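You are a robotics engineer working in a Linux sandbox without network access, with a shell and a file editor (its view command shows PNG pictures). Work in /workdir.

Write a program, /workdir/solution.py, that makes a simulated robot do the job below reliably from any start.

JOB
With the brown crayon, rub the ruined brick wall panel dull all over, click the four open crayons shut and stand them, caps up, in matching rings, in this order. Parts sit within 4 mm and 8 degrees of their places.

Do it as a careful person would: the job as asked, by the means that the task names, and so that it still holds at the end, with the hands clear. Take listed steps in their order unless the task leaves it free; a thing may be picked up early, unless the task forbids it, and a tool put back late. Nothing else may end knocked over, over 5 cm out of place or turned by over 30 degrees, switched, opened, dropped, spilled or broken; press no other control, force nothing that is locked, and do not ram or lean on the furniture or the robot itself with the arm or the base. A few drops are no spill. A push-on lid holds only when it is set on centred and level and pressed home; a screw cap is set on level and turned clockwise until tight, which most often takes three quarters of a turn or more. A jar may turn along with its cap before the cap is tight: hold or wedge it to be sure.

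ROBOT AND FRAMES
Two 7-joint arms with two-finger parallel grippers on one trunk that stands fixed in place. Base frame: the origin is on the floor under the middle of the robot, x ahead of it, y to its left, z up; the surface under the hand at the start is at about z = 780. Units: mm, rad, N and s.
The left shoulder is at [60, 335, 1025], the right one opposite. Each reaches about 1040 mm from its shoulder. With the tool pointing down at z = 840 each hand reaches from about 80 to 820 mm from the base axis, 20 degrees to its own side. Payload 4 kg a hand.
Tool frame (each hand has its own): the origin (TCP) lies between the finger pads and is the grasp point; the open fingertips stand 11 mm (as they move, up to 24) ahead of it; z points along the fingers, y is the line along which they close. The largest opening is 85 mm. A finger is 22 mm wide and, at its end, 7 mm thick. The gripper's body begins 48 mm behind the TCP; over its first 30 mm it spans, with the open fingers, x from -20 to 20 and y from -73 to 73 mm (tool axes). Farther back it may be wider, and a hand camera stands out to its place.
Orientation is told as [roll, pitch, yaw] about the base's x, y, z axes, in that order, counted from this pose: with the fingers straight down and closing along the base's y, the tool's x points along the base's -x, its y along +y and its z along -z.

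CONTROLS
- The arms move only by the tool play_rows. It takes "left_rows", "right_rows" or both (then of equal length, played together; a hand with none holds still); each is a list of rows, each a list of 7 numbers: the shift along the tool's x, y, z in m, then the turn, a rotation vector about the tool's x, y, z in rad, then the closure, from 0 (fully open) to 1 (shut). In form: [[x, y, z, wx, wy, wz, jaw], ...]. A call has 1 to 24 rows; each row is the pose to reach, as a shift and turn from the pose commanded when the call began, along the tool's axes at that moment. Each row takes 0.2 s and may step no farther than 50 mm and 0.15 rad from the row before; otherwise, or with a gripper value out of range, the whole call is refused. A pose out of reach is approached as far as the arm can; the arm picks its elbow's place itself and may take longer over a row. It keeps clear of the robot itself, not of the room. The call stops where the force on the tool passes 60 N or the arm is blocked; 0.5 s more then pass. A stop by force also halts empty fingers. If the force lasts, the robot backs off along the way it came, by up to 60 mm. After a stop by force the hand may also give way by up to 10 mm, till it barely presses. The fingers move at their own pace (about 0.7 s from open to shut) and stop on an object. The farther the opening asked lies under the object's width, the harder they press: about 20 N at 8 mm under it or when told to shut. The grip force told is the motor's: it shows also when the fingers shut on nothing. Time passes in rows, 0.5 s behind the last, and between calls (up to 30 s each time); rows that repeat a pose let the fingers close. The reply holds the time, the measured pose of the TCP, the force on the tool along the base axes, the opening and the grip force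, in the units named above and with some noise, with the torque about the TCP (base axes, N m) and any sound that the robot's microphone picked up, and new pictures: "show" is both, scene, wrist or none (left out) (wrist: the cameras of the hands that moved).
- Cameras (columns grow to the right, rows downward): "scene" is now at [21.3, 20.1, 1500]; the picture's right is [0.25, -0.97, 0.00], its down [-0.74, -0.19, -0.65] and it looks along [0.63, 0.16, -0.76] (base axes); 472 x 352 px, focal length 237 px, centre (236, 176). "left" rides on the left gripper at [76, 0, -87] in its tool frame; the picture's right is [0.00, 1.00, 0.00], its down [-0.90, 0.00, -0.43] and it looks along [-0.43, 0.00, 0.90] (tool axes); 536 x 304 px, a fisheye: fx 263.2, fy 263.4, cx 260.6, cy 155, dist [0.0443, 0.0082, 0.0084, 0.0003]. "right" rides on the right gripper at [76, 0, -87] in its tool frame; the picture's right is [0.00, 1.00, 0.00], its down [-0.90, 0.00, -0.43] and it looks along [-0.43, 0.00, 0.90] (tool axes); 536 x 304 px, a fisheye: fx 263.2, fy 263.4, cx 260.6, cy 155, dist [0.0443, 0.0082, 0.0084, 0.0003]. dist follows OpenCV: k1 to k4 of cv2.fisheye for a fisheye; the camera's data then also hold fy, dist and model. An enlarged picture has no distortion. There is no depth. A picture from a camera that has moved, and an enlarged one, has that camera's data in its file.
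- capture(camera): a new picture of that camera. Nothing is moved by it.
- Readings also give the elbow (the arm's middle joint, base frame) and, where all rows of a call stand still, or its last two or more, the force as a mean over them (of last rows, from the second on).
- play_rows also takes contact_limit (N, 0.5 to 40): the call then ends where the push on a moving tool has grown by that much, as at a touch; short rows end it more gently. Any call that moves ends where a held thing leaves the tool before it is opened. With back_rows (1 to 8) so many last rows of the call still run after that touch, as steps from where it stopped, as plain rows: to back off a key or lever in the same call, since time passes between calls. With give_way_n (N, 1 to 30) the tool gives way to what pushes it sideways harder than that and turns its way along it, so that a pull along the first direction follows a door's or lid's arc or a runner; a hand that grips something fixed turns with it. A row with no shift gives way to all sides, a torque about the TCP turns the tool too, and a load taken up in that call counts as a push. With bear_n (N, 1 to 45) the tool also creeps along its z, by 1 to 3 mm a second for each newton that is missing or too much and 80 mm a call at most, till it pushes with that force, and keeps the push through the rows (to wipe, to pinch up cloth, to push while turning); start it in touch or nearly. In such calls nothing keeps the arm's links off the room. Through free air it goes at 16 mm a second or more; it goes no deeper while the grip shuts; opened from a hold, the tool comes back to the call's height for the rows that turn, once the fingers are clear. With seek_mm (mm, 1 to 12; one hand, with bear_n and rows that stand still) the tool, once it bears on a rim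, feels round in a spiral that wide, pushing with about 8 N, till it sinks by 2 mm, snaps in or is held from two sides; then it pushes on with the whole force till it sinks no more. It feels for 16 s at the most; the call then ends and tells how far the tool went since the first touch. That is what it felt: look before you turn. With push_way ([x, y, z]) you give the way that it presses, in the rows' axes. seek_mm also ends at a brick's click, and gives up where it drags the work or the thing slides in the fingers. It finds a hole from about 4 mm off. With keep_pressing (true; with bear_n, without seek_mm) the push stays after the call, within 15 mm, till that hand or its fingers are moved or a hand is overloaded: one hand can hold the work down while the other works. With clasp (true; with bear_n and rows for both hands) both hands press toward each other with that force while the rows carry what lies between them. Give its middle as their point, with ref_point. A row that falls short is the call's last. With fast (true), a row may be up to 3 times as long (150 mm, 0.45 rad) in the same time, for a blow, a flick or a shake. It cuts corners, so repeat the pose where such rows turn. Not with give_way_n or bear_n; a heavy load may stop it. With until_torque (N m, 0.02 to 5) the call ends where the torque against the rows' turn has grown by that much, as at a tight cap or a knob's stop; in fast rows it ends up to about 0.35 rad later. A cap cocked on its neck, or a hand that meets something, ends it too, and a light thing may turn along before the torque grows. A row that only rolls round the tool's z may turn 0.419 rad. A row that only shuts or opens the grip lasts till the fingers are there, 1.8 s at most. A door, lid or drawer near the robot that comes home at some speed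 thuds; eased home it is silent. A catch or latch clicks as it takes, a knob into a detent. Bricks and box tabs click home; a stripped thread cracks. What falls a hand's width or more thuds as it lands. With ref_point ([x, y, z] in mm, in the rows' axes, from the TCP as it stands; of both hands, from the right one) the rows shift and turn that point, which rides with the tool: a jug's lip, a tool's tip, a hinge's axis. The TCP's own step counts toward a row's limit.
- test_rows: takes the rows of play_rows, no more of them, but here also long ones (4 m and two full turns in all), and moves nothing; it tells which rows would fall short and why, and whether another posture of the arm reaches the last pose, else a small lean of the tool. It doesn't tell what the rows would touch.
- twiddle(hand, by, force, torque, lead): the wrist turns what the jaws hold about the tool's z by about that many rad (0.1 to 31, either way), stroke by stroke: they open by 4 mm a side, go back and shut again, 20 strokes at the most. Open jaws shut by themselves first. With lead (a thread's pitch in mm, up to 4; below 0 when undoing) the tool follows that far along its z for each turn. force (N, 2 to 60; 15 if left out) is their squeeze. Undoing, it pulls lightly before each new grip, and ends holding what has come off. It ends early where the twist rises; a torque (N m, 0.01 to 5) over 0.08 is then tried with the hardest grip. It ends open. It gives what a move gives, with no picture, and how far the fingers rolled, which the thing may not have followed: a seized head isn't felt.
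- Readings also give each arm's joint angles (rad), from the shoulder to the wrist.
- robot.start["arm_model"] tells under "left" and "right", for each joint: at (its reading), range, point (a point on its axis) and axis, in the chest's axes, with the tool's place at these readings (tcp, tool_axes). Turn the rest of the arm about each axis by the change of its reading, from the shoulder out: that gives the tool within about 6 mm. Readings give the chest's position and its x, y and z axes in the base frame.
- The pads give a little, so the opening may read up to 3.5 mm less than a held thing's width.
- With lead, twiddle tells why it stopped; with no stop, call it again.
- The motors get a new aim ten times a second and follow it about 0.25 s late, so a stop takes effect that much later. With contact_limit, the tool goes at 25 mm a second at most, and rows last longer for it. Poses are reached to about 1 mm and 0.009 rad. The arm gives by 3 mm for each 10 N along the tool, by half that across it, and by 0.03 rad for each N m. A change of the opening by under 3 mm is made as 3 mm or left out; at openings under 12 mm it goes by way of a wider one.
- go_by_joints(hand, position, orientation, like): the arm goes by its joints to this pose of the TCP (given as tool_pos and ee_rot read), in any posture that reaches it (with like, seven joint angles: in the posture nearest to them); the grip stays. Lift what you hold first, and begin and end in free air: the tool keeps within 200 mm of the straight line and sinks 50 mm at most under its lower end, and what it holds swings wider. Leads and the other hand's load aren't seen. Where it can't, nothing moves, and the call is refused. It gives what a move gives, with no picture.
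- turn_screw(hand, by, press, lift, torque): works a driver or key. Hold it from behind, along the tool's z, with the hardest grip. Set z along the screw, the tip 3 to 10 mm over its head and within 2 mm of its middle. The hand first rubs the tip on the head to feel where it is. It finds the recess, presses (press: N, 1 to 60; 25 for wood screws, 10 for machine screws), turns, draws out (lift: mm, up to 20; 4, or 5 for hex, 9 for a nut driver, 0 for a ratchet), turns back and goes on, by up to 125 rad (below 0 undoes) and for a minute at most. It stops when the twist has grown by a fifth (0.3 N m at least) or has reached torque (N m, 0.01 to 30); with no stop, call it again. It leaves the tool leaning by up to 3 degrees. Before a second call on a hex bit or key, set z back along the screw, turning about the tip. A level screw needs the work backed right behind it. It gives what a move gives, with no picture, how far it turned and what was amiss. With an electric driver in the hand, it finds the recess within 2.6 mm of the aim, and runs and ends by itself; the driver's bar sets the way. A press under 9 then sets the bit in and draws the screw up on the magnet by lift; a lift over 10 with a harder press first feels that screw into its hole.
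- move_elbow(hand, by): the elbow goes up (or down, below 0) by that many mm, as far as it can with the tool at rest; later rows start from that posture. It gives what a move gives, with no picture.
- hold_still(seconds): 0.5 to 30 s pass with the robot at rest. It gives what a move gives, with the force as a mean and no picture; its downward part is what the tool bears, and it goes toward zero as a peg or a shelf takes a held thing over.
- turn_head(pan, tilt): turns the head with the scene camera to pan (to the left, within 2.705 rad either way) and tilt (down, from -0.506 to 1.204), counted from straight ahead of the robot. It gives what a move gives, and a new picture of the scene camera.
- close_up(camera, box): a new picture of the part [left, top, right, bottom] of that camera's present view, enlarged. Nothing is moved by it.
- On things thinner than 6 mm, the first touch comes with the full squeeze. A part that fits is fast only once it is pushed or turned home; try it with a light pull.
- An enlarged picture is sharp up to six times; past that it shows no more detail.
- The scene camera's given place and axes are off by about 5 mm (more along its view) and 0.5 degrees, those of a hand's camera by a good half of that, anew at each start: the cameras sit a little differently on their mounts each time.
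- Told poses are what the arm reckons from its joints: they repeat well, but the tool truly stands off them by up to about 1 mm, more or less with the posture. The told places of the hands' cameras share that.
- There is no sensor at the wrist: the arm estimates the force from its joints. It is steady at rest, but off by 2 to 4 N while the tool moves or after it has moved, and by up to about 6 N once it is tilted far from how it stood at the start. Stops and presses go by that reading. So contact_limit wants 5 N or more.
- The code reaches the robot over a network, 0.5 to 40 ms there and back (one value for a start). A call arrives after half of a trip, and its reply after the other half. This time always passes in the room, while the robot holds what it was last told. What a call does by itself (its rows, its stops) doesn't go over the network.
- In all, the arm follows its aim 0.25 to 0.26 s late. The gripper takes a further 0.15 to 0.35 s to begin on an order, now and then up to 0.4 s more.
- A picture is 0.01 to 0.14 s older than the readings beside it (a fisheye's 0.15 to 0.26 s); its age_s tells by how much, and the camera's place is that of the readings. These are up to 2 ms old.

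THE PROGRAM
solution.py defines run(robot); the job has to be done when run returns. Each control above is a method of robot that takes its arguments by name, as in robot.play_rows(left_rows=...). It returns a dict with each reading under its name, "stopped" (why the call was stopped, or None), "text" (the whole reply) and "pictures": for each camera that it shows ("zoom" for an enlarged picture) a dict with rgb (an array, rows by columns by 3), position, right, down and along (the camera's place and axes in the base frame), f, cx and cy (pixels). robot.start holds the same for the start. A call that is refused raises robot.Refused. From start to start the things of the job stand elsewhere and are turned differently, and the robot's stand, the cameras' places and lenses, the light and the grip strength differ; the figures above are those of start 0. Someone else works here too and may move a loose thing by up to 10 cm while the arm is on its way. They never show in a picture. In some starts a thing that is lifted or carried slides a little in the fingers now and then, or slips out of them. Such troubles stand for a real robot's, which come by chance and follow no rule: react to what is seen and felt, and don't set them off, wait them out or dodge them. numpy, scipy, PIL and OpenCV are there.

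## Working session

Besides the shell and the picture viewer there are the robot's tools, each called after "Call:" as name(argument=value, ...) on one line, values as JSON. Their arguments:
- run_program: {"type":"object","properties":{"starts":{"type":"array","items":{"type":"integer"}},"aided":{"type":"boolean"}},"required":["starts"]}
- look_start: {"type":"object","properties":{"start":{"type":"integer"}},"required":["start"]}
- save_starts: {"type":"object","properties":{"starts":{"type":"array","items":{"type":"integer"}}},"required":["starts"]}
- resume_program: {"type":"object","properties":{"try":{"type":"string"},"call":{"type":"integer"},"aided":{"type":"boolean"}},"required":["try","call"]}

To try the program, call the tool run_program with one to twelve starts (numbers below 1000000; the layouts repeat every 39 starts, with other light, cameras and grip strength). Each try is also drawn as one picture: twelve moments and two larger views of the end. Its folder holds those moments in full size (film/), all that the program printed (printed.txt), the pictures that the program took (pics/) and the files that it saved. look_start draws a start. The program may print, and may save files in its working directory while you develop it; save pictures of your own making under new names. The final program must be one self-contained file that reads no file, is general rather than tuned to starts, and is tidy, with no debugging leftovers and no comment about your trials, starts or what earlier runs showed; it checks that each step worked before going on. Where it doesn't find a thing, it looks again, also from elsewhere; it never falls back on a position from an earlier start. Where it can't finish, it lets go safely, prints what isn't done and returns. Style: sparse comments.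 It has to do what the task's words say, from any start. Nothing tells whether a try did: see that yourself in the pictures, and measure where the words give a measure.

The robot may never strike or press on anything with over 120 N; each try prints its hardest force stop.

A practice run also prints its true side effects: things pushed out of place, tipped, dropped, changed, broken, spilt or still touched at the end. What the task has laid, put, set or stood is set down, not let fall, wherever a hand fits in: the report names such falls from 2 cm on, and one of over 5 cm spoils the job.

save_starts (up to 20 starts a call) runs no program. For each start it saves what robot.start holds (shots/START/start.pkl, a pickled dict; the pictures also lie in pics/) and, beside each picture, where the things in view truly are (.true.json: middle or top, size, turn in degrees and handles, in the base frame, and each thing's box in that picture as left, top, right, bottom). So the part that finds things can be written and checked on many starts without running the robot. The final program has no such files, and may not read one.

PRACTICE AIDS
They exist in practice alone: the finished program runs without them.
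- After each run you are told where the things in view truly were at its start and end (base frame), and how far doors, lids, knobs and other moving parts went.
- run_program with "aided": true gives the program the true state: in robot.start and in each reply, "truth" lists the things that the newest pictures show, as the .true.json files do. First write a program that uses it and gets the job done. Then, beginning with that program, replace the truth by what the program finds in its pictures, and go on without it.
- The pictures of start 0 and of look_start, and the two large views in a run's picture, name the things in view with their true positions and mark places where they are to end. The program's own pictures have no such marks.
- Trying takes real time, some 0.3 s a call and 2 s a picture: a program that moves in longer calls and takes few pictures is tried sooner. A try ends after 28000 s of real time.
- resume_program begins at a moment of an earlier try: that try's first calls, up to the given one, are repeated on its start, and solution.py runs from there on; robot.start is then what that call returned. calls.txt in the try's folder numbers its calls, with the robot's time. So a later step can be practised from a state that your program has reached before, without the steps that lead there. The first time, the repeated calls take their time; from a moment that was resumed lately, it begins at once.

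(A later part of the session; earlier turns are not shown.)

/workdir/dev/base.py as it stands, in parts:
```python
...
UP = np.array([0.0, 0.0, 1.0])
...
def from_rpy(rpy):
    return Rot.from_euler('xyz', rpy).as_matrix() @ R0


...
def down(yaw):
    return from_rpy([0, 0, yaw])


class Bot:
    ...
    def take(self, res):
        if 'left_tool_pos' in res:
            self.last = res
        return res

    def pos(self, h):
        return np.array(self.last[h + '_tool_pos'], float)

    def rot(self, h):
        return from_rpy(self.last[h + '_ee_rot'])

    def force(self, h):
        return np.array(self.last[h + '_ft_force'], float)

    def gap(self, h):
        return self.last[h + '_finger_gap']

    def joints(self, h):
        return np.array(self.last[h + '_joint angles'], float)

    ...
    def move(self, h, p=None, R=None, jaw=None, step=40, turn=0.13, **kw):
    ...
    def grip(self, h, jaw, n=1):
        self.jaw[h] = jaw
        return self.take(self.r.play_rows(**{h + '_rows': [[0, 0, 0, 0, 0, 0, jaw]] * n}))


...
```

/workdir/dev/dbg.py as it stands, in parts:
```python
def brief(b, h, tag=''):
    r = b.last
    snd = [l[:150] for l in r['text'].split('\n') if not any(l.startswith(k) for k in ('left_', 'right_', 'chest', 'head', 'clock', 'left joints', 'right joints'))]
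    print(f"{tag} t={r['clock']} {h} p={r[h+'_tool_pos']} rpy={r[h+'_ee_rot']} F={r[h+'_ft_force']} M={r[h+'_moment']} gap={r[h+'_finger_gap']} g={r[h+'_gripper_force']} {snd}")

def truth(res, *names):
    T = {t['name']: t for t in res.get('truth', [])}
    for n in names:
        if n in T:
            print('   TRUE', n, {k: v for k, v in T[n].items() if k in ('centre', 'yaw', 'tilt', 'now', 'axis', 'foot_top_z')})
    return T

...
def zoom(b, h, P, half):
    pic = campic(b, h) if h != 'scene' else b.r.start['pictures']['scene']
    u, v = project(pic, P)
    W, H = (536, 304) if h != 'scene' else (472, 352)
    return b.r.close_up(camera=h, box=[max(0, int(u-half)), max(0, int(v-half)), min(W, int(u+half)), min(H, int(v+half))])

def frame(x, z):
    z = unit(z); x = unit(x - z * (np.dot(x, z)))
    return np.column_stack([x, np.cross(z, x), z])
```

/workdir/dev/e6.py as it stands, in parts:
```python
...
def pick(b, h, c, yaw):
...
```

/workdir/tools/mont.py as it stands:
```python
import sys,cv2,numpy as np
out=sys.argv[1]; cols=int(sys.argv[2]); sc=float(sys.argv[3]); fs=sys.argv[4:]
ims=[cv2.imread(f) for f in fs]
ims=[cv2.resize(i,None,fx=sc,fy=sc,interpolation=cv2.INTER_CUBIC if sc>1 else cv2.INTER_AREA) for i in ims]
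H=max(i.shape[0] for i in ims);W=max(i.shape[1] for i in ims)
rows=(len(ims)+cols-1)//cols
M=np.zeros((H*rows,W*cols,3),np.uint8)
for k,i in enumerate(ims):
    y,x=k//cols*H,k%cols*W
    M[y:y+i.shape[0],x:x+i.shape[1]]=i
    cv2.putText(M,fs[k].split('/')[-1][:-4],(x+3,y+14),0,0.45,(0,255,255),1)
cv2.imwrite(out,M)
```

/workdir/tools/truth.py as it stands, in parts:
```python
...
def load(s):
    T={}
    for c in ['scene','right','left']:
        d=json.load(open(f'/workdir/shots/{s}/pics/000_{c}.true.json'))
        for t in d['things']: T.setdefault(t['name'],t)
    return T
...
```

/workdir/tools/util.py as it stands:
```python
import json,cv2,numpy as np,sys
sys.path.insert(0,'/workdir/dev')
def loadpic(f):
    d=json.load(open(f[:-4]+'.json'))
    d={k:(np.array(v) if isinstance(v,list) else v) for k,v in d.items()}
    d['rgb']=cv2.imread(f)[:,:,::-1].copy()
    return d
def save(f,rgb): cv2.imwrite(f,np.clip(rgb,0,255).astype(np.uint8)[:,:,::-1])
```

View /workdir/view/m.png

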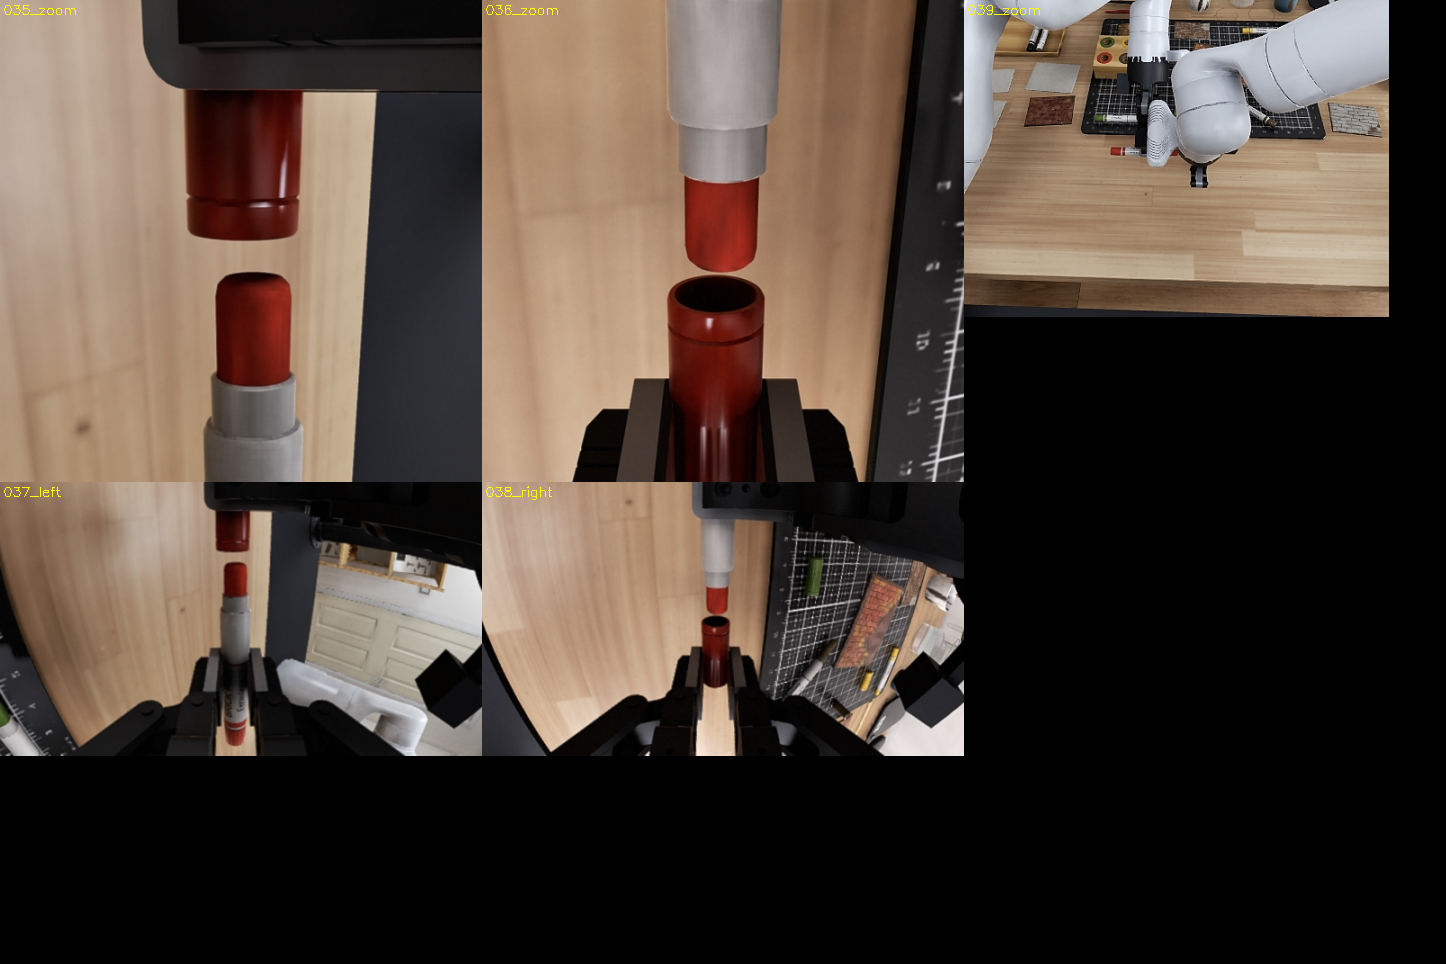

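```bash
cd /workdir; cat > dev/e7.py <<'E'
X, Y = np.eye(3)[:2]
def run(robot):
    b = Bot(robot)
    M = np.array([380, 0, 870.])
    R = b.rot('right'); p = b.pos('right') + [0.2, 0, 2.0]
    b.move('right', p, R); brief(b, 'right')
    b.move('right', p, R); brief(b, 'right')
    b.move('right', p + 15 * Y, R, contact_limit=6); brief(b, 'right')
    for k in range(14):
        r = b.take(robot.play_rows(right_rows=[[0.0015 if k > 1 else 0.002, 0, 0, 0, 0, 0, 1]] * 3)); brief(b, 'right'); print('     L', r['left_tool_pos'], r['left_ft_force'])
        if k in (3, 13): truth(zoom(b, 'left', M + 15 * Y, 75), 'red crayon', 'red crayon cap', 'red crayon stick')
        if abs(b.force('right')[1]) > 35: break
    b.grip('right', 0.65); brief(b, 'right')
    b.move('right', b.pos('right') - b.rot('right')[:, 2] * 40)
    truth(zoom(b, 'left', M + 15 * Y, 100), 'red crayon', 'red crayon cap', 'red crayon stick')
E
cat dev/base.py dev/dbg.py dev/e7.py > solution.py
```

```text
(no output)
```

Call:
resume_program(try="011_start3", call=28, aided=true)

```text
start 3: the program ran to its end; ended at 59 s after 22 calls; force stops 0; side effects: crayon red is still touched; picture: runs/012_start3/film.png
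truly, at the start (base frame, mm): brown crayon middle [529.0, -154.0, 794.0], turned -128.0 degrees; ruined brick wall panel middle [663.0, -95.0, 790.0], turned -104.0 degrees; crayon stand middle [660.0, 145.0, 810.0], turned -90.0 degrees; red crayon middle [555.0, 115.0, 794.0], turned 0.0 degrees; green crayon middle [500.0, 115.0, 794.0], turned 0.0 degrees; yellow crayon middle [775.0, -220.0, 794.0], turned 0.0 degrees; red crayon cap middle [630.0, 40.0, 794.0], turned 90.0 degrees; brown crayon cap middle [630.0, -240.0, 806.0], turned -90.0 degrees; green crayon cap middle [515.0, -10.0, 794.0], turned 90.0 degrees; yellow crayon cap middle [700.0, -210.0, 794.0], turned 90.0 degrees; brown crayon twist knob middle [497.0, -194.0, 794.0], turned to 1260.0 degrees (shut 0.0, open 1260.0); wet paste panel middle [520.0, -375.0, 782.0], turned -96.0 degrees; brown crayon stick middle [563.0, -112.0, 794.0], slid to 28.0 (shut 0.0, open 28.0); powdered panel middle [700.0, -380.0, 782.0], turned -82.0 degrees; green crayon stick middle [500.0, 76.0, 794.0], slid to 14.0 (shut 0.0, open 28.0); green crayon twist knob middle [500.0, 167.0, 794.0], turned to 630.0 degrees (shut 0.0, open 1260.0)
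truly, at the end (base frame, mm): brown crayon middle [529.0, -154.0, 794.0], turned -128.0 degrees; ruined brick wall panel middle [663.0, -95.0, 790.0], turned -104.0 degrees; crayon stand middle [660.0, 145.0, 810.0], turned -90.0 degrees; red crayon middle [380.0, 57.0, 871.0], turned 0.0 degrees; green crayon middle [500.0, 115.0, 794.0], turned 0.0 degrees; yellow crayon middle [775.0, -220.0, 794.0], turned 0.0 degrees; red crayon cap middle [380.0, 1.0, 871.0], turned 180.0 degrees; brown crayon cap middle [630.0, -240.0, 806.0], turned -90.0 degrees; green crayon cap middle [515.0, -10.0, 794.0], turned 90.0 degrees; yellow crayon cap middle [700.0, -210.0, 794.0], turned 90.0 degrees; red crayon twist knob middle [380.0, 109.0, 871.0], turned to 630.0 degrees (shut 0.0, open 1260.0); green crayon stick middle [500.0, 76.0, 794.0], slid to 14.0 (shut 0.0, open 28.0); green crayon twist knob middle [500.0, 167.0, 794.0], turned to 630.0 degrees (shut 0.0, open 1260.0); brown crayon stick middle [563.0, -112.0, 794.0], slid to 28.0 (shut 0.0, open 28.0); brown crayon twist knob middle [497.0, -194.0, 794.0], turned to 1260.0 degrees (shut 0.0, open 1260.0); glazed brick panel middle [525.0, 280.0, 782.0], turned -85.0 degrees
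truly, parts that move: brown crayon twist knob turns from 0 (shut) to 1260 (open) degrees: 1260 at the start, 1260 to 1260 on the way, 1260 at the end; brown crayon stick slides from 0 (shut) to 28 (open) mm: 28 at the start, 28 to 28 on the way, 28 at the end; green crayon stick slides from 0 (shut) to 28 (open) mm: 14 at the start, 14 to 14 on the way, 14 at the end; green crayon twist knob turns from 0 (shut) to 1260 (open) degrees: 630 at the start, 630 to 630 on the way, 630 at the end; red crayon stick slides from 0 (shut) to 28 (open) mm: 14 at the start, 14 to 14 on the way, 14 at the end; red crayon twist knob turns from 0 (shut) to 1260 (open) degrees: 630 at the start, 630 to 630 on the way, 630 at the end
0, 0.0], 'now': 14.0}
 t=47.0 right p=[373.2, -10.4, 888.1] rpy=[0.353, -0.007, -1.572] F=[-0.6, -1.5, -0.7] M=[0.17, -0.17, 0.03] gap=14.3 g=33.0 []
     L [393.5, 56.0, 882.5] [-1.5, 0.1, 2.0]
 t=48.1 right p=[373.0, -8.9, 888.1] rpy=[0.353, -0.007, -1.572] F=[-0.8, -1.7, 0.0] M=[0.23, -0.21, 0.01] gap=14.3 g=32.8 []
     L [393.5, 56.0, 882.5] [-1.5, 0.1, 2.0]
 t=49.2 right p=[373.2, -7.7, 888.0] rpy=[0.353, -0.007, -1.572] F=[-0.7, -1.7, 0.3] M=[0.24, -0.2, 0.05] gap=14.3 g=32.8 []
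     L [393.5, 56.0, 882.5] [-1.4, 0.1, 2.0]
 t=50.4 right p=[373.2, -6.9, 887.8] rpy=[0.353, -0.009, -1.572] F=[-1.5, -5.3, 0.6] M=[0.34, -0.23, 0.12] gap=14.3 g=33.2 []
     L [393.8, 56.7, 882.3] [-1.2, 2.2, 1.7]
 t=51.5 right p=[373.3, -6.4, 887.6] rpy=[0.353, -0.01, -1.574] F=[-0.9, -6.0, 0.6] M=[0.31, -0.13, 0.11] gap=14.3 g=32.8 []
     L [394.0, 57.0, 882.3] [-1.4, 3.0, 1.7]
 t=52.7 right p=[373.7, -5.4, 887.3] rpy=[0.353, -0.007, -1.567] F=[-0.1, -6.3, 0.5] M=[0.19, -0.01, 0.02] gap=14.3 g=32.6 []
     L [394.2, 57.7, 882.1] [-0.4, 4.1, 1.7]
 t=53.8 right p=[373.9, -4.8, 887.6] rpy=[0.351, -0.01, -1.569] F=[-0.1, -8.5, 0.3] M=[0.27, 0.01, 0.07] gap=14.3 g=33.0 []
     L [394.3, 58.3, 882.2] [-0.4, 5.4, 1.8]
 t=54.9 right p=[374.2, -4.2, 887.3] rpy=[0.351, -0.012, -1.569] F=[-0.6, -9.7, -0.3] M=[0.22, -0.09, 0.04] gap=14.3 g=33.0 []
     L [394.4, 59.0, 881.9] [-0.8, 6.6, 1.3]
 t=56.1 right p=[374.3, -3.5, 887.1] rpy=[0.351, -0.012, -1.571] F=[-1.4, -10.3, 0.4] M=[0.14, -0.2, -0.02] gap=14.3 g=32.8 []
     L [394.7, 59.6, 881.8] [0.0, 8.0, 1.0]
 t=57.2 right p=[374.1, -2.1, 886.7] rpy=[0.351, -0.012, -1.571] F=[-1.2, -9.9, 0.5] M=[0.06, -0.2, -0.02] gap=14.3 g=32.8 ['heard: snap']
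     L [394.7, 59.8, 881.6] [-0.5, 8.2, 1.6]
   TRUE red crayon {'centre': [381.0, 61.0, 870.0], 'yaw': 0.0, 'tilt': 90, 'foot_top_z': [859.0, 880.0]}
   TRUE red crayon cap {'centre': [380.0, 6.0, 870.0], 'yaw': 178.0, 'tilt': 89, 'foot_top_z': [860.0, 880.0]}
   TRUE red crayon stick {'centre': [380.0, 22.0, 869.0], 'axis': [0.0, -1.0, -0.01], 'now': 14.0}
 t=58.4 right p=[373.2, 3.1, 887.7] rpy=[0.351, -0.003, -1.571] F=[-0.8, -0.9, -0.4] M=[0.05, -0.16, -0.09] gap=29.4 g=0.1 []
   TRUE red crayon {'centre': [380.0, 57.0, 871.0], 'yaw': 0.0, 'tilt': 90, 'foot_top_z': [860.0, 881.0]}
   TRUE red crayon cap {'centre': [380.0, 1.0, 871.0], 'yaw': 180.0, 'tilt': 90, 'foot_top_z': [861.0, 880.0]}
   TRUE red crayon stick {'centre': [380.0, 18.0, 871.0], 'axis': [0.0, -1.0, 0.0], 'now': 14.0}
```

```bash
cd /workdir; head -16 runs/012_start3/printed.txt | cut -c1-150|grep -v TRUE; python3 tools/mont.py view/m.png 3 0.7 $(ls runs/012_start3/pics/*zoom.png)
```

```text
 t=39.2 right p=[373.1, -33.1, 889.2] rpy=[0.352, -0.007, -1.573] F=[-1.1, -1.3, -0.7] M=[0.16, -0.27, -0.01] gap=14.3 g=33.5 []
 t=40.1 right p=[373.8, -32.8, 888.1] rpy=[0.354, -0.007, -1.571] F=[-1.9, -1.2, 0.0] M=[0.13, -0.3, 0.02] gap=14.3 g=33.0 []
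 t=41.2 right p=[373.1, -18.4, 888.3] rpy=[0.353, -0.007, -1.571] F=[-1.1, -1.8, 1.2] M=[0.24, -0.2, 0.05] gap=14.3 g=33.0 []
 t=42.4 right p=[373.0, -16.8, 888.1] rpy=[0.353, -0.007, -1.572] F=[-1.5, -2.3, 0.2] M=[0.3, -0.31, 0.14] gap=14.3 g=32.8 []
     L [393.5, 56.0, 882.5] [-0.4, -0.2, 1.0]
 t=43.5 right p=[373.1, -14.8, 888.0] rpy=[0.353, -0.007, -1.572] F=[-0.7, -2.5, 0.8] M=[0.33, -0.16, 0.14] gap=14.3 g=32.8 []
     L [393.5, 56.0, 882.5] [-0.4, -0.2, 0.9]
 t=44.6 right p=[373.0, -13.5, 888.3] rpy=[0.353, -0.007, -1.572] F=[-1.1, -2.1, 0.1] M=[0.23, -0.19, 0.11] gap=14.3 g=32.8 []
     L [393.5, 56.1, 882.5] [-0.3, -0.1, 1.0]
 t=45.8 right p=[372.8, -11.4, 888.2] rpy=[0.353, -0.007, -1.571] F=[-1.1, -1.4, -0.7] M=[0.16, -0.25, 0.06] gap=14.3 g=32.3 []
     L [393.4, 55.8, 882.6] [-1.5, 0.2, 2.1]
 t=47.0 right p=[373.2, -10.4, 888.1] rpy=[0.353, -0.007, -1.572] F=[-0.6, -1.5, -0.7] M=[0.17, -0.17, 0.03] gap=14.3 g=33.0 []
     L [393.5, 56.0, 882.5] [-1.5, 0.1, 2.0]
```

View /workdir/view/m.png

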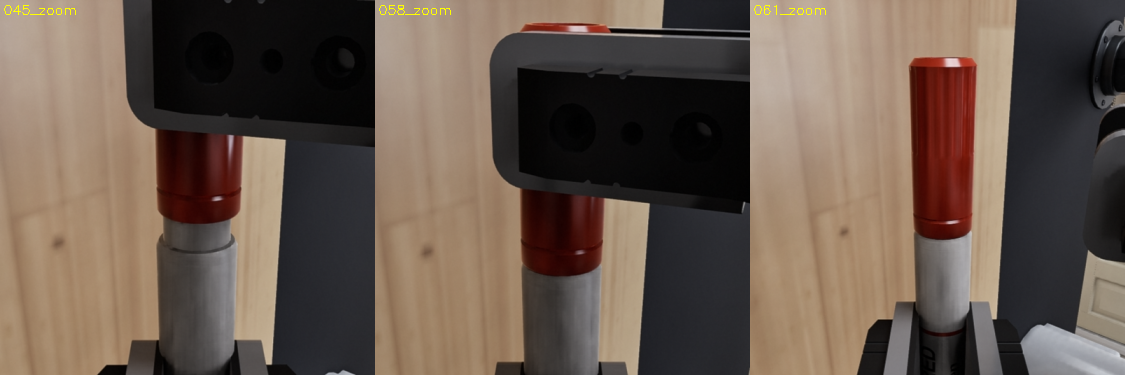

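```bash
cd /workdir; python3 - <<'E'
s=open('dev/e6.py').read()
s=s[:s.index("def run(robot):")]+'''def run(robot):
    b = Bot(robot)
    T = {t['name']: t for t in robot.start['truth']}
    c = np.array(T['brown crayon']['centre']); k = np.array(T['brown crayon cap']['centre'])
    b.move('right', [450, -400, 1050])
    g1 = pick(b, 'left', c, math.radians(231))
    truth(robot.capture(camera='left'), 'brown crayon')
    b.move('left', [400, 200, 950], down(math.pi))
    b.move('left', [400, 200, 950], down(math.pi / 2))
    b.move('right', [k[0], k[1], 900], down(-0.5), jaw=0.6)
    b.move('right', [k[0], k[1], 830]); b.grip('right', 1); g2 = b.pos('right'); brief(b, 'right')
    b.move('right', [k[0], k[1], 930])
    truth(robot.capture(camera='right'), 'brown crayon cap')
    M = np.array([400, 0, 870.])
    def R(d, roll): return frame(d, -UP * math.cos(roll) - X * math.sin(roll))
    RL = R(-Y, math.radians(50))
    RR = frame(UP * math.cos(0.5) - X * math.sin(0.5), Y)
    aL = np.array([70.5, 0, g1[2] - 793.5]); aR = np.array([0, 0, g2[2] - 786])
    b.move('right', [420, -150, 950], down(-math.pi / 2))
    b.move('left', M + 100 * Y - RL @ aL, RL); brief(b, 'left')
    b.move('right', M - 100 * Y - RR @ aR, RR); brief(b, 'right')
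    b.move('left', M - RL @ aL, RL); brief(b, 'left')
    b.move('right', M - 5 * Y - RR @ aR, RR); brief(b, 'right')
    print(b.joints('left'), b.joints('right'), b.last['right_elbow'])
    truth(zoom(b, 'left', M, 75), 'brown crayon', 'brown crayon cap', 'brown crayon stick')
    truth(zoom(b, 'right', M, 75), 'brown crayon', 'brown crayon cap')
    robot.capture(camera='scene')
'''
open('dev/e8.py','w').write(s)
E
cat dev/base.py dev/dbg.py dev/e8.py > solution.py
```

```text
(no output)
```

Call:
run_program(starts=[3], aided=true)

```text
start 3: the program ran to its end; ended at 36 s after 25 calls; force stops 0; side effects: crayon brown is still touched; crayon brown/cap is still touched; picture: runs/013_start3/film.png
truly, at the start (base frame, mm): brown crayon middle [529.0, -154.0, 794.0], turned -128.0 degrees; ruined brick wall panel middle [663.0, -95.0, 790.0], turned -104.0 degrees; crayon stand middle [660.0, 145.0, 810.0], turned -90.0 degrees; red crayon middle [555.0, 115.0, 794.0], turned 0.0 degrees; green crayon middle [500.0, 115.0, 794.0], turned 0.0 degrees; yellow crayon middle [775.0, -220.0, 794.0], turned 0.0 degrees; red crayon cap middle [630.0, 40.0, 794.0], turned 90.0 degrees; brown crayon cap middle [630.0, -240.0, 806.0], turned -90.0 degrees; green crayon cap middle [515.0, -10.0, 794.0], turned 90.0 degrees; yellow crayon cap middle [700.0, -210.0, 794.0], turned 90.0 degrees; brown crayon twist knob middle [497.0, -194.0, 794.0], turned to 1260.0 degrees (shut 0.0, open 1260.0); wet paste panel middle [520.0, -375.0, 782.0], turned -96.0 degrees; brown crayon stick middle [563.0, -112.0, 794.0], slid to 28.0 (shut 0.0, open 28.0); powdered panel middle [700.0, -380.0, 782.0], turned -82.0 degrees; green crayon stick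 middle [500.0, 76.0, 794.0], slid to 14.0 (shut 0.0, open 28.0); green crayon twist knob middle [500.0, 167.0, 794.0], turned to 630.0 degrees (shut 0.0, open 1260.0)
truly, at the end (base frame, mm): brown crayon middle [400.0, 70.0, 870.0], turned -180.0 degrees; ruined brick wall panel middle [663.0, -95.0, 790.0], turned -104.0 degrees; crayon stand middle [660.0, 145.0, 810.0], turned -90.0 degrees; red crayon middle [555.0, 115.0, 794.0], turned 0.0 degrees; green crayon middle [500.0, 115.0, 794.0], turned 0.0 degrees; yellow crayon middle [775.0, -220.0, 794.0], turned 0.0 degrees; red crayon cap middle [630.0, 40.0, 794.0], turned 90.0 degrees; brown crayon cap middle [400.0, -24.0, 871.0], turned -180.0 degrees; green crayon cap middle [515.0, -10.0, 794.0], turned 90.0 degrees; yellow crayon cap middle [700.0, -210.0, 794.0], turned 90.0 degrees; brown crayon twist knob middle [400.0, 122.0, 870.0], turned to 1260.0 degrees (shut 0.0, open 1260.0); brown crayon stick middle [400.0, 17.0, 870.0], slid to 28.0 (shut 0.0, open 28.0); green crayon stick middle [500.0, 76.0, 794.0], slid to 14.0 (shut 0.0, open 28.0); green crayon twist knob middle [500.0, 167.0, 794.0], turned to 630.0 degrees (shut 0.0, open 1260.0); red crayon stick middle [555.0, 76.0, 794.0], slid to 14.0 (shut 0.0, open 28.0); red crayon twist knob middle [555.0, 167.0, 794.0], turned to 630.0 degrees (shut 0.0, open 1260.0)
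truly, parts that move: brown crayon twist knob turns from 0 (shut) to 1260 (open) degrees: 1260 at the start, 1260 to 1260 on the way, 1260 at the end; brown crayon stick slides from 0 (shut) to 28 (open) mm: 28 at the start, 28 to 28 on the way, 28 at the end; green crayon stick slides from 0 (shut) to 28 (open) mm: 14 at the start, 14 to 14 on the way, 14 at the end; green crayon twist knob turns from 0 (shut) to 1260 (open) degrees: 630 at the start, 630 to 630 on the way, 630 at the end; heat tool switch slides from 0 (shut) to 14 (open) mm: 0 at the start, 0 to 0 on the way, 0 at the end; red crayon stick slides from 0 (shut) to 28 (open) mm: 14 at the start, 14 to 14 on the way, 14 at the end; red crayon twist knob turns from 0 (shut) to 1260 (open) degrees: 630 at the start, 630 to 630 on the way, 630 at the end; yellow crayon stick slides from 0 (shut) to 28 (open) mm: 14 at the start, 14 to 14 on the way, 14 at the end
above t=9.8 left p=[529.4, -154.1, 820.3] rpy=[0.0, 0.0, -2.257] F=[0.6, -0.1, -1.0] M=[0.08, 0.01, -0.03] gap=30.1 g=0.0 []
touch t=11.2 left p=[528.6, -154.3, 810.0] rpy=[0.0, 0.0, -2.25] F=[-0.2, -1.4, 0.3] M=[0.16, -0.08, 0.0] gap=30.1 g=0.2 ["stopped in row 1 (left hand): the force on the tool changed by as much as was asked; the commanded pose now lies on the row's line, as far along as th"]
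grip t=13.1 left p=[529.8, -154.1, 811.9] rpy=[0.002, 0.0, -2.258] F=[-1.0, -1.4, -0.5] M=[0.22, -0.16, 0.01] gap=14.3 g=32.1 []
   TRUE brown crayon {'centre': [530.0, -153.0, 893.0], 'yaw': -7.0, 'tilt': 90, 'foot_top_z': [886.0, 901.0]}
 t=24.2 right p=[630.0, -240.5, 830.9] rpy=[0.0, 0.002, -0.501] F=[-1.3, -0.6, 0.1] M=[0.05, -0.25, 0.06] gap=14.9 g=32.9 []
   TRUE brown crayon cap {'centre': [630.0, -240.0, 906.0], 'yaw': -90.0, 'tilt': 0, 'foot_top_z': [886.0, 926.0]}
 t=30.0 left p=[414.6, 170.0, 881.9] rpy=[0.873, 0.004, 1.562] F=[-1.4, -0.7, -0.5] M=[0.12, 0.11, 0.06] gap=13.9 g=32.9 []
 t=33.1 right p=[399.9, -144.9, 869.6] rpy=[1.572, 1.073, -0.005] F=[0.4, -2.5, 1.1] M=[-0.42, 0.0, -0.07] gap=14.9 g=33.1 []
 t=34.2 left p=[413.8, 70.1, 881.5] rpy=[0.873, -0.005, 1.565] F=[0.5, 0.3, -1.1] M=[-0.04, 0.28, 0.17] gap=13.9 g=33.0 []
 t=35.5 right p=[400.1, -49.4, 870.2] rpy=[1.587, 1.068, 0.019] F=[0.3, -3.0, 0.6] M=[-0.27, -0.11, -0.09] gap=14.9 g=32.6 []
[ 0.45   1.063  0.091  1.    -0.38   1.908  1.227] [-0.941  1.99  -1.335  2.073  0.48   0.396  2.066] [279.9, -648.2, 859.0]
   TRUE brown crayon {'centre': [400.0, 70.0, 870.0], 'yaw': -180.0, 'tilt': 90, 'foot_top_z': [860.0, 880.0]}
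   TRUE brown crayon cap {'centre': [400.0, -25.0, 870.0], 'yaw': -180.0, 'tilt': 90, 'foot_top_z': [860.0, 881.0]}
   TRUE brown crayon stick {'centre': [400.0, 17.0, 870.0], 'axis': [0.0, -1.0, 0.0], 'now': 28.0}
   TRUE brown crayon {'centre': [400.0, 70.0, 870.0], 'yaw': -180.0, 'tilt': 90, 'foot_top_z': [860.0, 880.0]}
   TRUE brown crayon cap {'centre': [400.0, -25.0, 871.0], 'yaw': -180.0, 'tilt': 90, 'foot_top_z': [860.0, 881.0]}
```

```bash
cd /workdir; cat > dev/e7.py <<'E'
X, Y = np.eye(3)[:2]
def run(robot):
    b = Bot(robot)
    M = np.array([400, 0, 870.])
    R = b.rot('right'); p = b.pos('right') + [0, 0, -0.3]
    b.move('right', p + 32 * Y, R, contact_limit=6); brief(b, 'right')
    for k in range(14):
        r = b.take(robot.play_rows(right_rows=[[0, 0, 0.0025, 0, 0, 0, 1]] * 3)); print(r['right_tool_pos'], r['right_ft_force'], r['left_tool_pos'], r['left_ft_force'], r.get('heard'))
        if abs(b.force('left')[1]) > 22: break
    truth(zoom(b, 'left', M + 25 * Y, 75), 'brown crayon', 'brown crayon cap', 'brown crayon stick')
    b.move('right', b.pos('right') - 5 * Y); brief(b, 'right')
    b.grip('right', 0.65); brief(b, 'right')
    b.move('right', b.pos('right') - b.rot('right')[:, 2] * 40)
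    truth(zoom(b, 'left', M + 25 * Y, 100), 'brown crayon', 'brown crayon cap', 'brown crayon stick')
E
cat dev/base.py dev/dbg.py dev/e7.py > solution.py
```

```text
(no output)
```

Call:
resume_program(try="013_start3", call=22, aided=true)

```text
start 3: the program ran to its end; ended at 52 s after 17 calls; force stops 0; side effects: crayon brown is still touched; picture: runs/014_start3/film.png
truly, at the start (base frame, mm): brown crayon middle [529.0, -154.0, 794.0], turned -128.0 degrees; ruined brick wall panel middle [663.0, -95.0, 790.0], turned -104.0 degrees; crayon stand middle [660.0, 145.0, 810.0], turned -90.0 degrees; red crayon middle [555.0, 115.0, 794.0], turned 0.0 degrees; green crayon middle [500.0, 115.0, 794.0], turned 0.0 degrees; yellow crayon middle [775.0, -220.0, 794.0], turned 0.0 degrees; red crayon cap middle [630.0, 40.0, 794.0], turned 90.0 degrees; brown crayon cap middle [630.0, -240.0, 806.0], turned -90.0 degrees; green crayon cap middle [515.0, -10.0, 794.0], turned 90.0 degrees; yellow crayon cap middle [700.0, -210.0, 794.0], turned 90.0 degrees; brown crayon twist knob middle [497.0, -194.0, 794.0], turned to 1260.0 degrees (shut 0.0, open 1260.0); wet paste panel middle [520.0, -375.0, 782.0], turned -96.0 degrees; brown crayon stick middle [563.0, -112.0, 794.0], slid to 28.0 (shut 0.0, open 28.0); powdered panel middle [700.0, -380.0, 782.0], turned -82.0 degrees; green crayon stick middle [500.0, 76.0, 794.0], slid to 14.0 (shut 0.0, open 28.0); green crayon twist knob middle [500.0, 167.0, 794.0], turned to 630.0 degrees (shut 0.0, open 1260.0)
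truly, at the end (base frame, mm): brown crayon middle [400.0, 70.0, 870.0], turned -180.0 degrees; ruined brick wall panel middle [663.0, -95.0, 790.0], turned -104.0 degrees; crayon stand middle [660.0, 145.0, 810.0], turned -90.0 degrees; red crayon middle [555.0, 115.0, 794.0], turned 0.0 degrees; green crayon middle [500.0, 115.0, 794.0], turned 0.0 degrees; yellow crayon middle [775.0, -220.0, 794.0], turned 0.0 degrees; red crayon cap middle [630.0, 40.0, 794.0], turned 90.0 degrees; brown crayon cap middle [400.0, 15.0, 870.0], turned -180.0 degrees; green crayon cap middle [515.0, -10.0, 794.0], turned 90.0 degrees; yellow crayon cap middle [700.0, -210.0, 794.0], turned 90.0 degrees; brown crayon stick middle [400.0, 17.0, 870.0], slid to 28.0 (shut 0.0, open 28.0); brown crayon twist knob middle [400.0, 122.0, 870.0], turned to 1260.0 degrees (shut 0.0, open 1260.0); green crayon twist knob middle [500.0, 167.0, 794.0], turned to 630.0 degrees (shut 0.0, open 1260.0); red crayon twist knob middle [555.0, 167.0, 794.0], turned to 630.0 degrees (shut 0.0, open 1260.0); glazed brick panel middle [525.0, 280.0, 782.0], turned -85.0 degrees; glass craft mat middle [645.0, -50.0, 783.0], turned -90.0 degrees
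truly, parts that move: brown crayon twist knob turns from 0 (shut) to 1260 (open) degrees: 1260 at the start, 1260 to 1260 on the way, 1260 at the end; brown crayon stick slides from 0 (shut) to 28 (open) mm: 28 at the start, 28 to 28 on the way, 28 at the end; green crayon stick slides from 0 (shut) to 28 (open) mm: 14 at the start, 14 to 14 on the way, 14 at the end; green crayon twist knob turns from 0 (shut) to 1260 (open) degrees: 630 at the start, 630 to 630 on the way, 630 at the end; heat tool switch slides from 0 (shut) to 14 (open) mm: 0 at the start, 0 to 0 on the way, 0 at the end; red crayon stick slides from 0 (shut) to 28 (open) mm: 14 at the start, 14 to 14 on the way, 14 at the end; red crayon twist knob turns from 0 (shut) to 1260 (open) degrees: 630 at the start, 630 to 630 on the way, 630 at the end; yellow crayon stick slides from 0 (shut) to 28 (open) mm: 14 at the start, 14 to 14 on the way, 14 at the end
 t=37.3 right p=[399.9, -17.5, 870.2] rpy=[1.578, 1.07, 0.014] F=[0.4, -3.0, 1.5] M=[-0.48, -0.05, -0.04] gap=14.9 g=33.5 []
[400.7, -16.1, 870.2] [-0.1, -5.2, 1.5] [414.0, 71.3, 881.9] [-0.7, 2.3, -0.7] None
[400.2, -12.1, 870.2] [0.3, -2.7, 0.9] [413.9, 70.4, 881.9] [-2.2, 0.1, -0.6] None
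[400.4, -10.8, 870.0] [0.6, -4.8, -0.5] [414.1, 71.0, 881.9] [-2.4, 1.6, -0.2] None
[400.7, -9.2, 869.9] [-0.1, -7.0, 0.5] [414.4, 72.3, 881.6] [-1.8, 3.9, 0.1] None
[401.0, -7.8, 869.7] [1.0, -10.2, 0.8] [414.7, 73.6, 881.5] [-2.1, 6.8, 0.5] None
[401.5, -6.0, 869.8] [0.4, -13.0, -1.0] [414.9, 74.4, 881.9] [-1.6, 8.4, 1.7] snap
[401.7, -4.5, 869.4] [0.4, -15.1, -0.2] [415.2, 75.7, 881.5] [-0.9, 11.0, 1.1] None
[401.9, -3.5, 869.7] [0.1, -17.6, -1.8] [415.5, 76.9, 882.1] [-1.3, 13.4, 1.9] None
[402.5, -2.1, 869.7] [-0.8, -20.6, -0.9] [415.8, 78.3, 881.8] [-0.8, 16.2, 2.8] None
[402.7, -0.5, 869.5] [-1.9, -22.0, -1.5] [416.3, 79.5, 881.9] [-0.6, 19.4, 3.0] None
[403.1, 0.9, 869.5] [-1.6, -25.3, -2.2] [416.7, 80.8, 881.9] [-1.4, 22.1, 3.1] None
   TRUE brown crayon {'centre': [403.0, 80.0, 870.0], 'yaw': 179.0, 'tilt': 91, 'foot_top_z': [859.0, 881.0]}
   TRUE brown crayon cap {'centre': [403.0, 25.0, 870.0], 'yaw': 180.0, 'tilt': 90, 'foot_top_z': [859.0, 880.0]}
   TRUE brown crayon stick {'centre': [403.0, 27.0, 869.0], 'axis': [0.0, -1.0, -0.01], 'now': 28.0}
 t=50.6 right p=[402.3, -1.5, 869.5] rpy=[1.573, 1.07, 0.003] F=[-0.2, -20.1, 0.0] M=[-0.36, 0.05, -0.17] gap=14.9 g=33.0 []
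 t=51.7 right p=[399.9, 5.5, 870.2] rpy=[1.574, 1.07, 0.008] F=[-0.5, -2.7, 1.1] M=[-0.33, 0.02, -0.17] gap=29.4 g=0.1 []
   TRUE brown crayon {'centre': [400.0, 70.0, 870.0], 'yaw': -180.0, 'tilt': 90, 'foot_top_z': [860.0, 880.0]}
   TRUE brown crayon cap {'centre': [400.0, 15.0, 870.0], 'yaw': -180.0, 'tilt': 90, 'foot_top_z': [860.0, 880.0]}
   TRUE brown crayon stick {'centre': [400.0, 17.0, 870.0], 'axis': [0.0, -1.0, 0.0], 'now': 28.0}
```

```bash
cd /workdir; python3 tools/mont.py view/m.png 4 0.6 $(ls runs/013_start3/pics/*zoom.png runs/014_start3/pics/*zoom.png)
```

```text
(no output)
```

View /workdir/view/m.png

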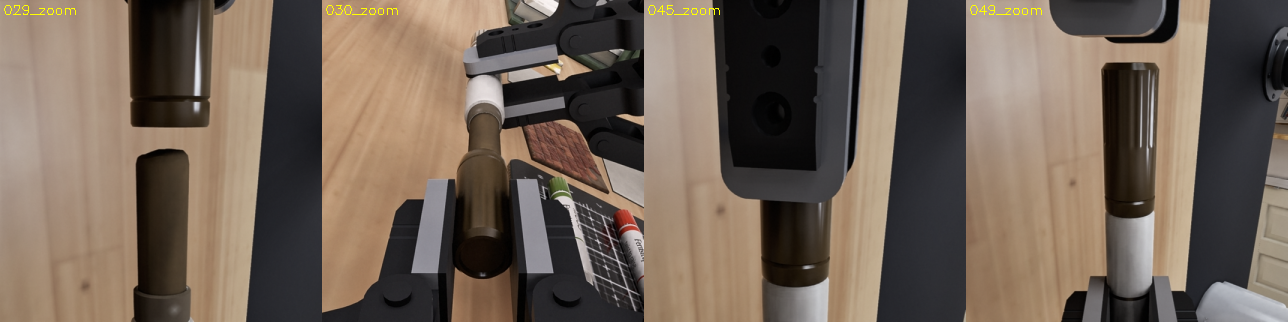

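```bash
cd /workdir/tools; cat > t2.py <<'E'
from util import *
from base import *
import pickle
np.set_printoptions(precision=2,suppress=True,linewidth=170)
for s in range(0,40,4):
    d=pickle.load(open(f'/workdir/shots/{s}/start.pkl','rb'))
    L=f'{s} '
    for h in ('left','right'):
        p=d['pictures'][h]; R=from_rpy(d[h+'_ee_rot'])
        L+=f"{R.T@(p['position']-d[h+'_tool_pos'])} {R.T@p['along']} {p['rgb'].shape[:2]} {p['f']} {p['cx']} {p['cy']} z={d[h+'_tool_pos'][2]}| "
    p=d['pictures']['scene']; print(L,p['rgb'].shape[:2],p['f'],d['head pan, tilt'])
ims=[pickle.load(open(f'/workdir/shots/{s}/start.pkl','rb'))['pictures']['left']['rgb'] for s in range(2,38,3)]
print([i.shape for i in ims][:3])
ims=[cv2.resize(i[70:],(420,184),interpolation=cv2.INTER_AREA) for i in ims]
save('/workdir/view/m.png',np.vstack([np.hstack(ims[k:k+3]) for k in range(0,12,3)]))
E
python3 t2.py
```

```text
0 [ 76.    0.2 -87.2] [-0.43  0.    0.9 ] (304, 536) 263.2 260.6 155.0 z=1137.7| [ 76.6   0.1 -87.5] [-0.43 -0.    0.9 ] (304, 536) 263.2 260.6 155.0 z=1107.7|  (352, 472) 236.8 [0.255, 0.862]
4 [ 75.88  -0.15 -87.85] [-0.43  0.    0.9 ] (304, 536) 263.2 260.6 155.0 z=1081.9| [ 76.61   0.62 -87.38] [-0.43  0.    0.9 ] (304, 536) 263.2 260.6 155.0 z=1058.3|  (352, 472) 215.4 [-0.206, 0.878]
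8 [ 76.11  -0.17 -87.48] [-0.43 -0.    0.9 ] (304, 536) 263.2 260.6 155.0 z=1126.7| [ 76.47   0.1  -87.35] [-0.43  0.    0.9 ] (304, 536) 263.2 260.6 155.0 z=1146.2|  (352, 472) 240.6 [0.106, 0.857]
12 [ 76.52   0.29 -87.65] [-0.43 -0.    0.9 ] (304, 536) 263.2 260.6 155.0 z=1122.4| [ 76.53  -0.35 -87.25] [-0.43 -0.    0.9 ] (304, 536) 263.2 260.6 155.0 z=1064.1|  (352, 472) 211.1 [-0.122, 0.869]
16 [ 76.6  -0.3 -87.9] [-0.43 -0.    0.9 ] (304, 536) 263.2 260.6 155.0 z=1052.5| [ 76.12  -0.15 -87.65] [-0.43 -0.    0.9 ] (304, 536) 263.2 260.6 155.0 z=1100.7|  (352, 472) 241.4 [-0.255, 0.944]
20 [ 76.43   0.2  -87.25] [-0.43 -0.    0.9 ] (304, 536) 263.2 260.6 155.0 z=1115.3| [ 76.5   0.1 -87.4] [-0.43  0.    0.9 ] (304, 536) 263.2 260.6 155.0 z=1046.3|  (352, 472) 218.1 [-0.033, 0.876]
24 [ 76.11  -0.09 -87.58] [-0.43  0.    0.9 ] (304, 536) 263.2 260.6 155.0 z=1057.9| [ 76.6    0.15 -87.4 ] [-0.43  0.    0.9 ] (304, 536) 263.2 260.6 155.0 z=1058.0|  (352, 472) 201.6 [-0.026, 0.871]
28 [ 76.47   0.29 -87.35] [-0.43  0.    0.9 ] (304, 536) 263.2 260.6 155.0 z=1087.9| [ 76.33   0.   -87.35] [-0.43  0.    0.9 ] (304, 536) 263.2 260.6 155.0 z=1114.0|  (352, 472) 179.3 [0.031, 0.85]
32 [ 76.3   0.2 -87.2] [-0.43  0.    0.9 ] (304, 536) 263.2 260.6 155.0 z=1132.8| [ 76.    -0.15 -87.1 ] [-0.43  0.    0.9 ] (304, 536) 263.2 260.6 155.0 z=1053.5|  (352, 472) 237.9 [0.157, 0.929]
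36 [ 76.6   0.  -87.2] [-0.43 -0.    0.9 ] (304, 536) 263.2 260.6 155.0 z=1060.4| [ 76.3   0.  -87.1] [-0.43 -0.    0.9 ] (304, 536) 263.2 260.6 155.0 z=1053.7|  (352, 472) 204.8 [-0.019, 0.682]
[(304, 536, 3), (304, 536, 3), (304, 536, 3)]
```

View /workdir/view/m.png

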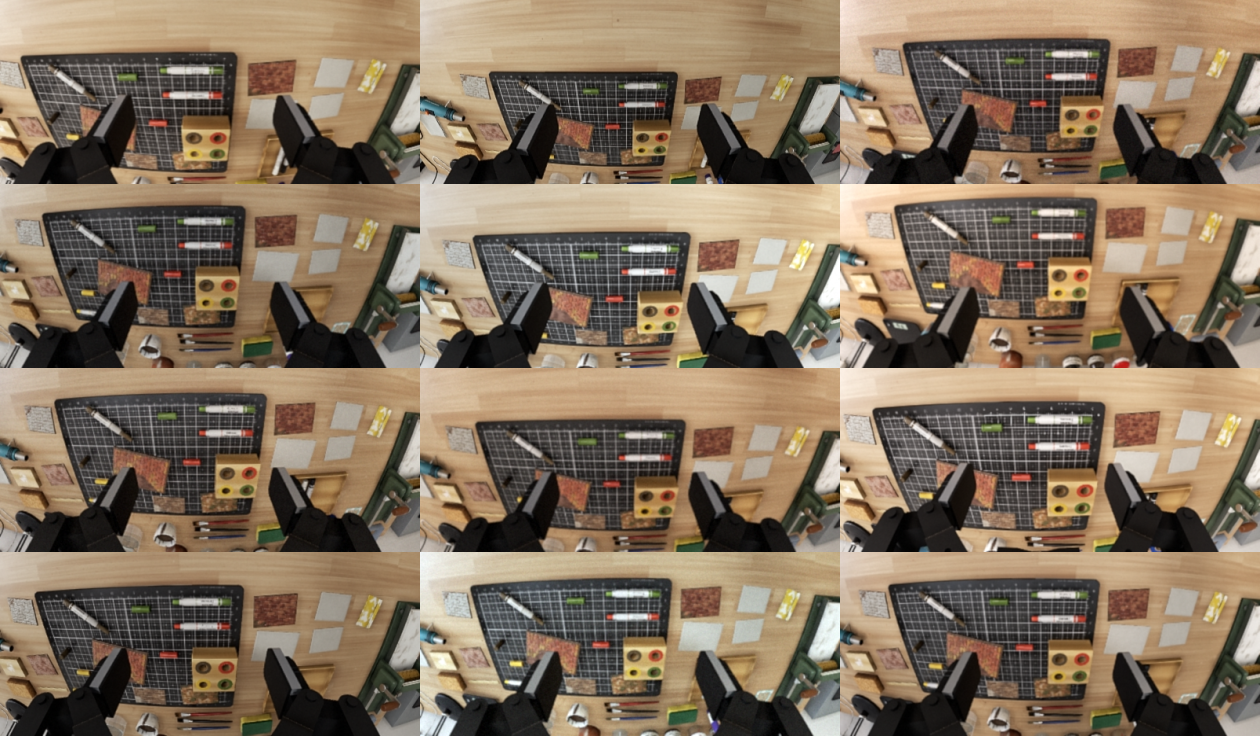

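```bash
cd /workdir; cat > dev/d1.py <<'E'
import pickle
X, Y = np.eye(3)[:2]
def run(robot):
    b = Bot(robot)
    T = {t['name']: t for t in robot.start['truth']}
    D = []
    def keep(tag, h, res):
        for t in res.get('truth', []): T[t['name']] = t
        pic = list(res['pictures'].values())[0]
        D.append(dict(tag=tag, hand=h, pic=pic, truth=res.get('truth', []), pos=np.array(res[h + '_tool_pos'] if h + '_tool_pos' in res else b.pos(h)), rpy=res.get(h + '_ee_rot', b.last[h + '_ee_rot']), gap=b.gap(h)))
    for h, sg in (('left', 1), ('right', -1)):
        b.move(h, [330, sg * 60, 900], down(sg * math.pi / 2))
        keep('fingers', h, robot.capture(camera=h))
        keep('fingers_zoom', h, robot.close_up(camera=h, box=[125, 100, 400, 304]))
        b.move(h, [560, sg * 60, 1080], down(0))
        keep('survey', h, robot.capture(camera=h))
        keep('survey_zoom', h, robot.close_up(camera=h, box=[110, 0, 414, 304]))
        names = ['brown crayon', 'brown crayon cap', 'yellow crayon cap', 'yellow crayon'] if sg < 0 else ['green crayon', 'green crayon cap', 'red crayon cap', 'ruined brick wall panel', 'crayon stand']
        for n in names:
            if n not in T: continue
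            c = np.array(T[n]['centre'])
            p = c + [0, 0, 110]
            S = np.array([60, sg * 335, 0]); d = (p - S)[:2]; L = np.linalg.norm(d)
            if L > 690: p[:2] -= d / L * (L - 690)
            b.move(h, p, down(sg * 0.3))
            keep(n, h, zoom(b, h, c, 50 if 'cap' in n else 120 if 'panel' in n else 100))
        b.move(h, [400, sg * 400, 1000], down(sg * 0.8))
    pickle.dump(D, open('data.pkl', 'wb'))
E
cat dev/base.py dev/dbg.py dev/d1.py > solution.py
```

```text
(no output)
```

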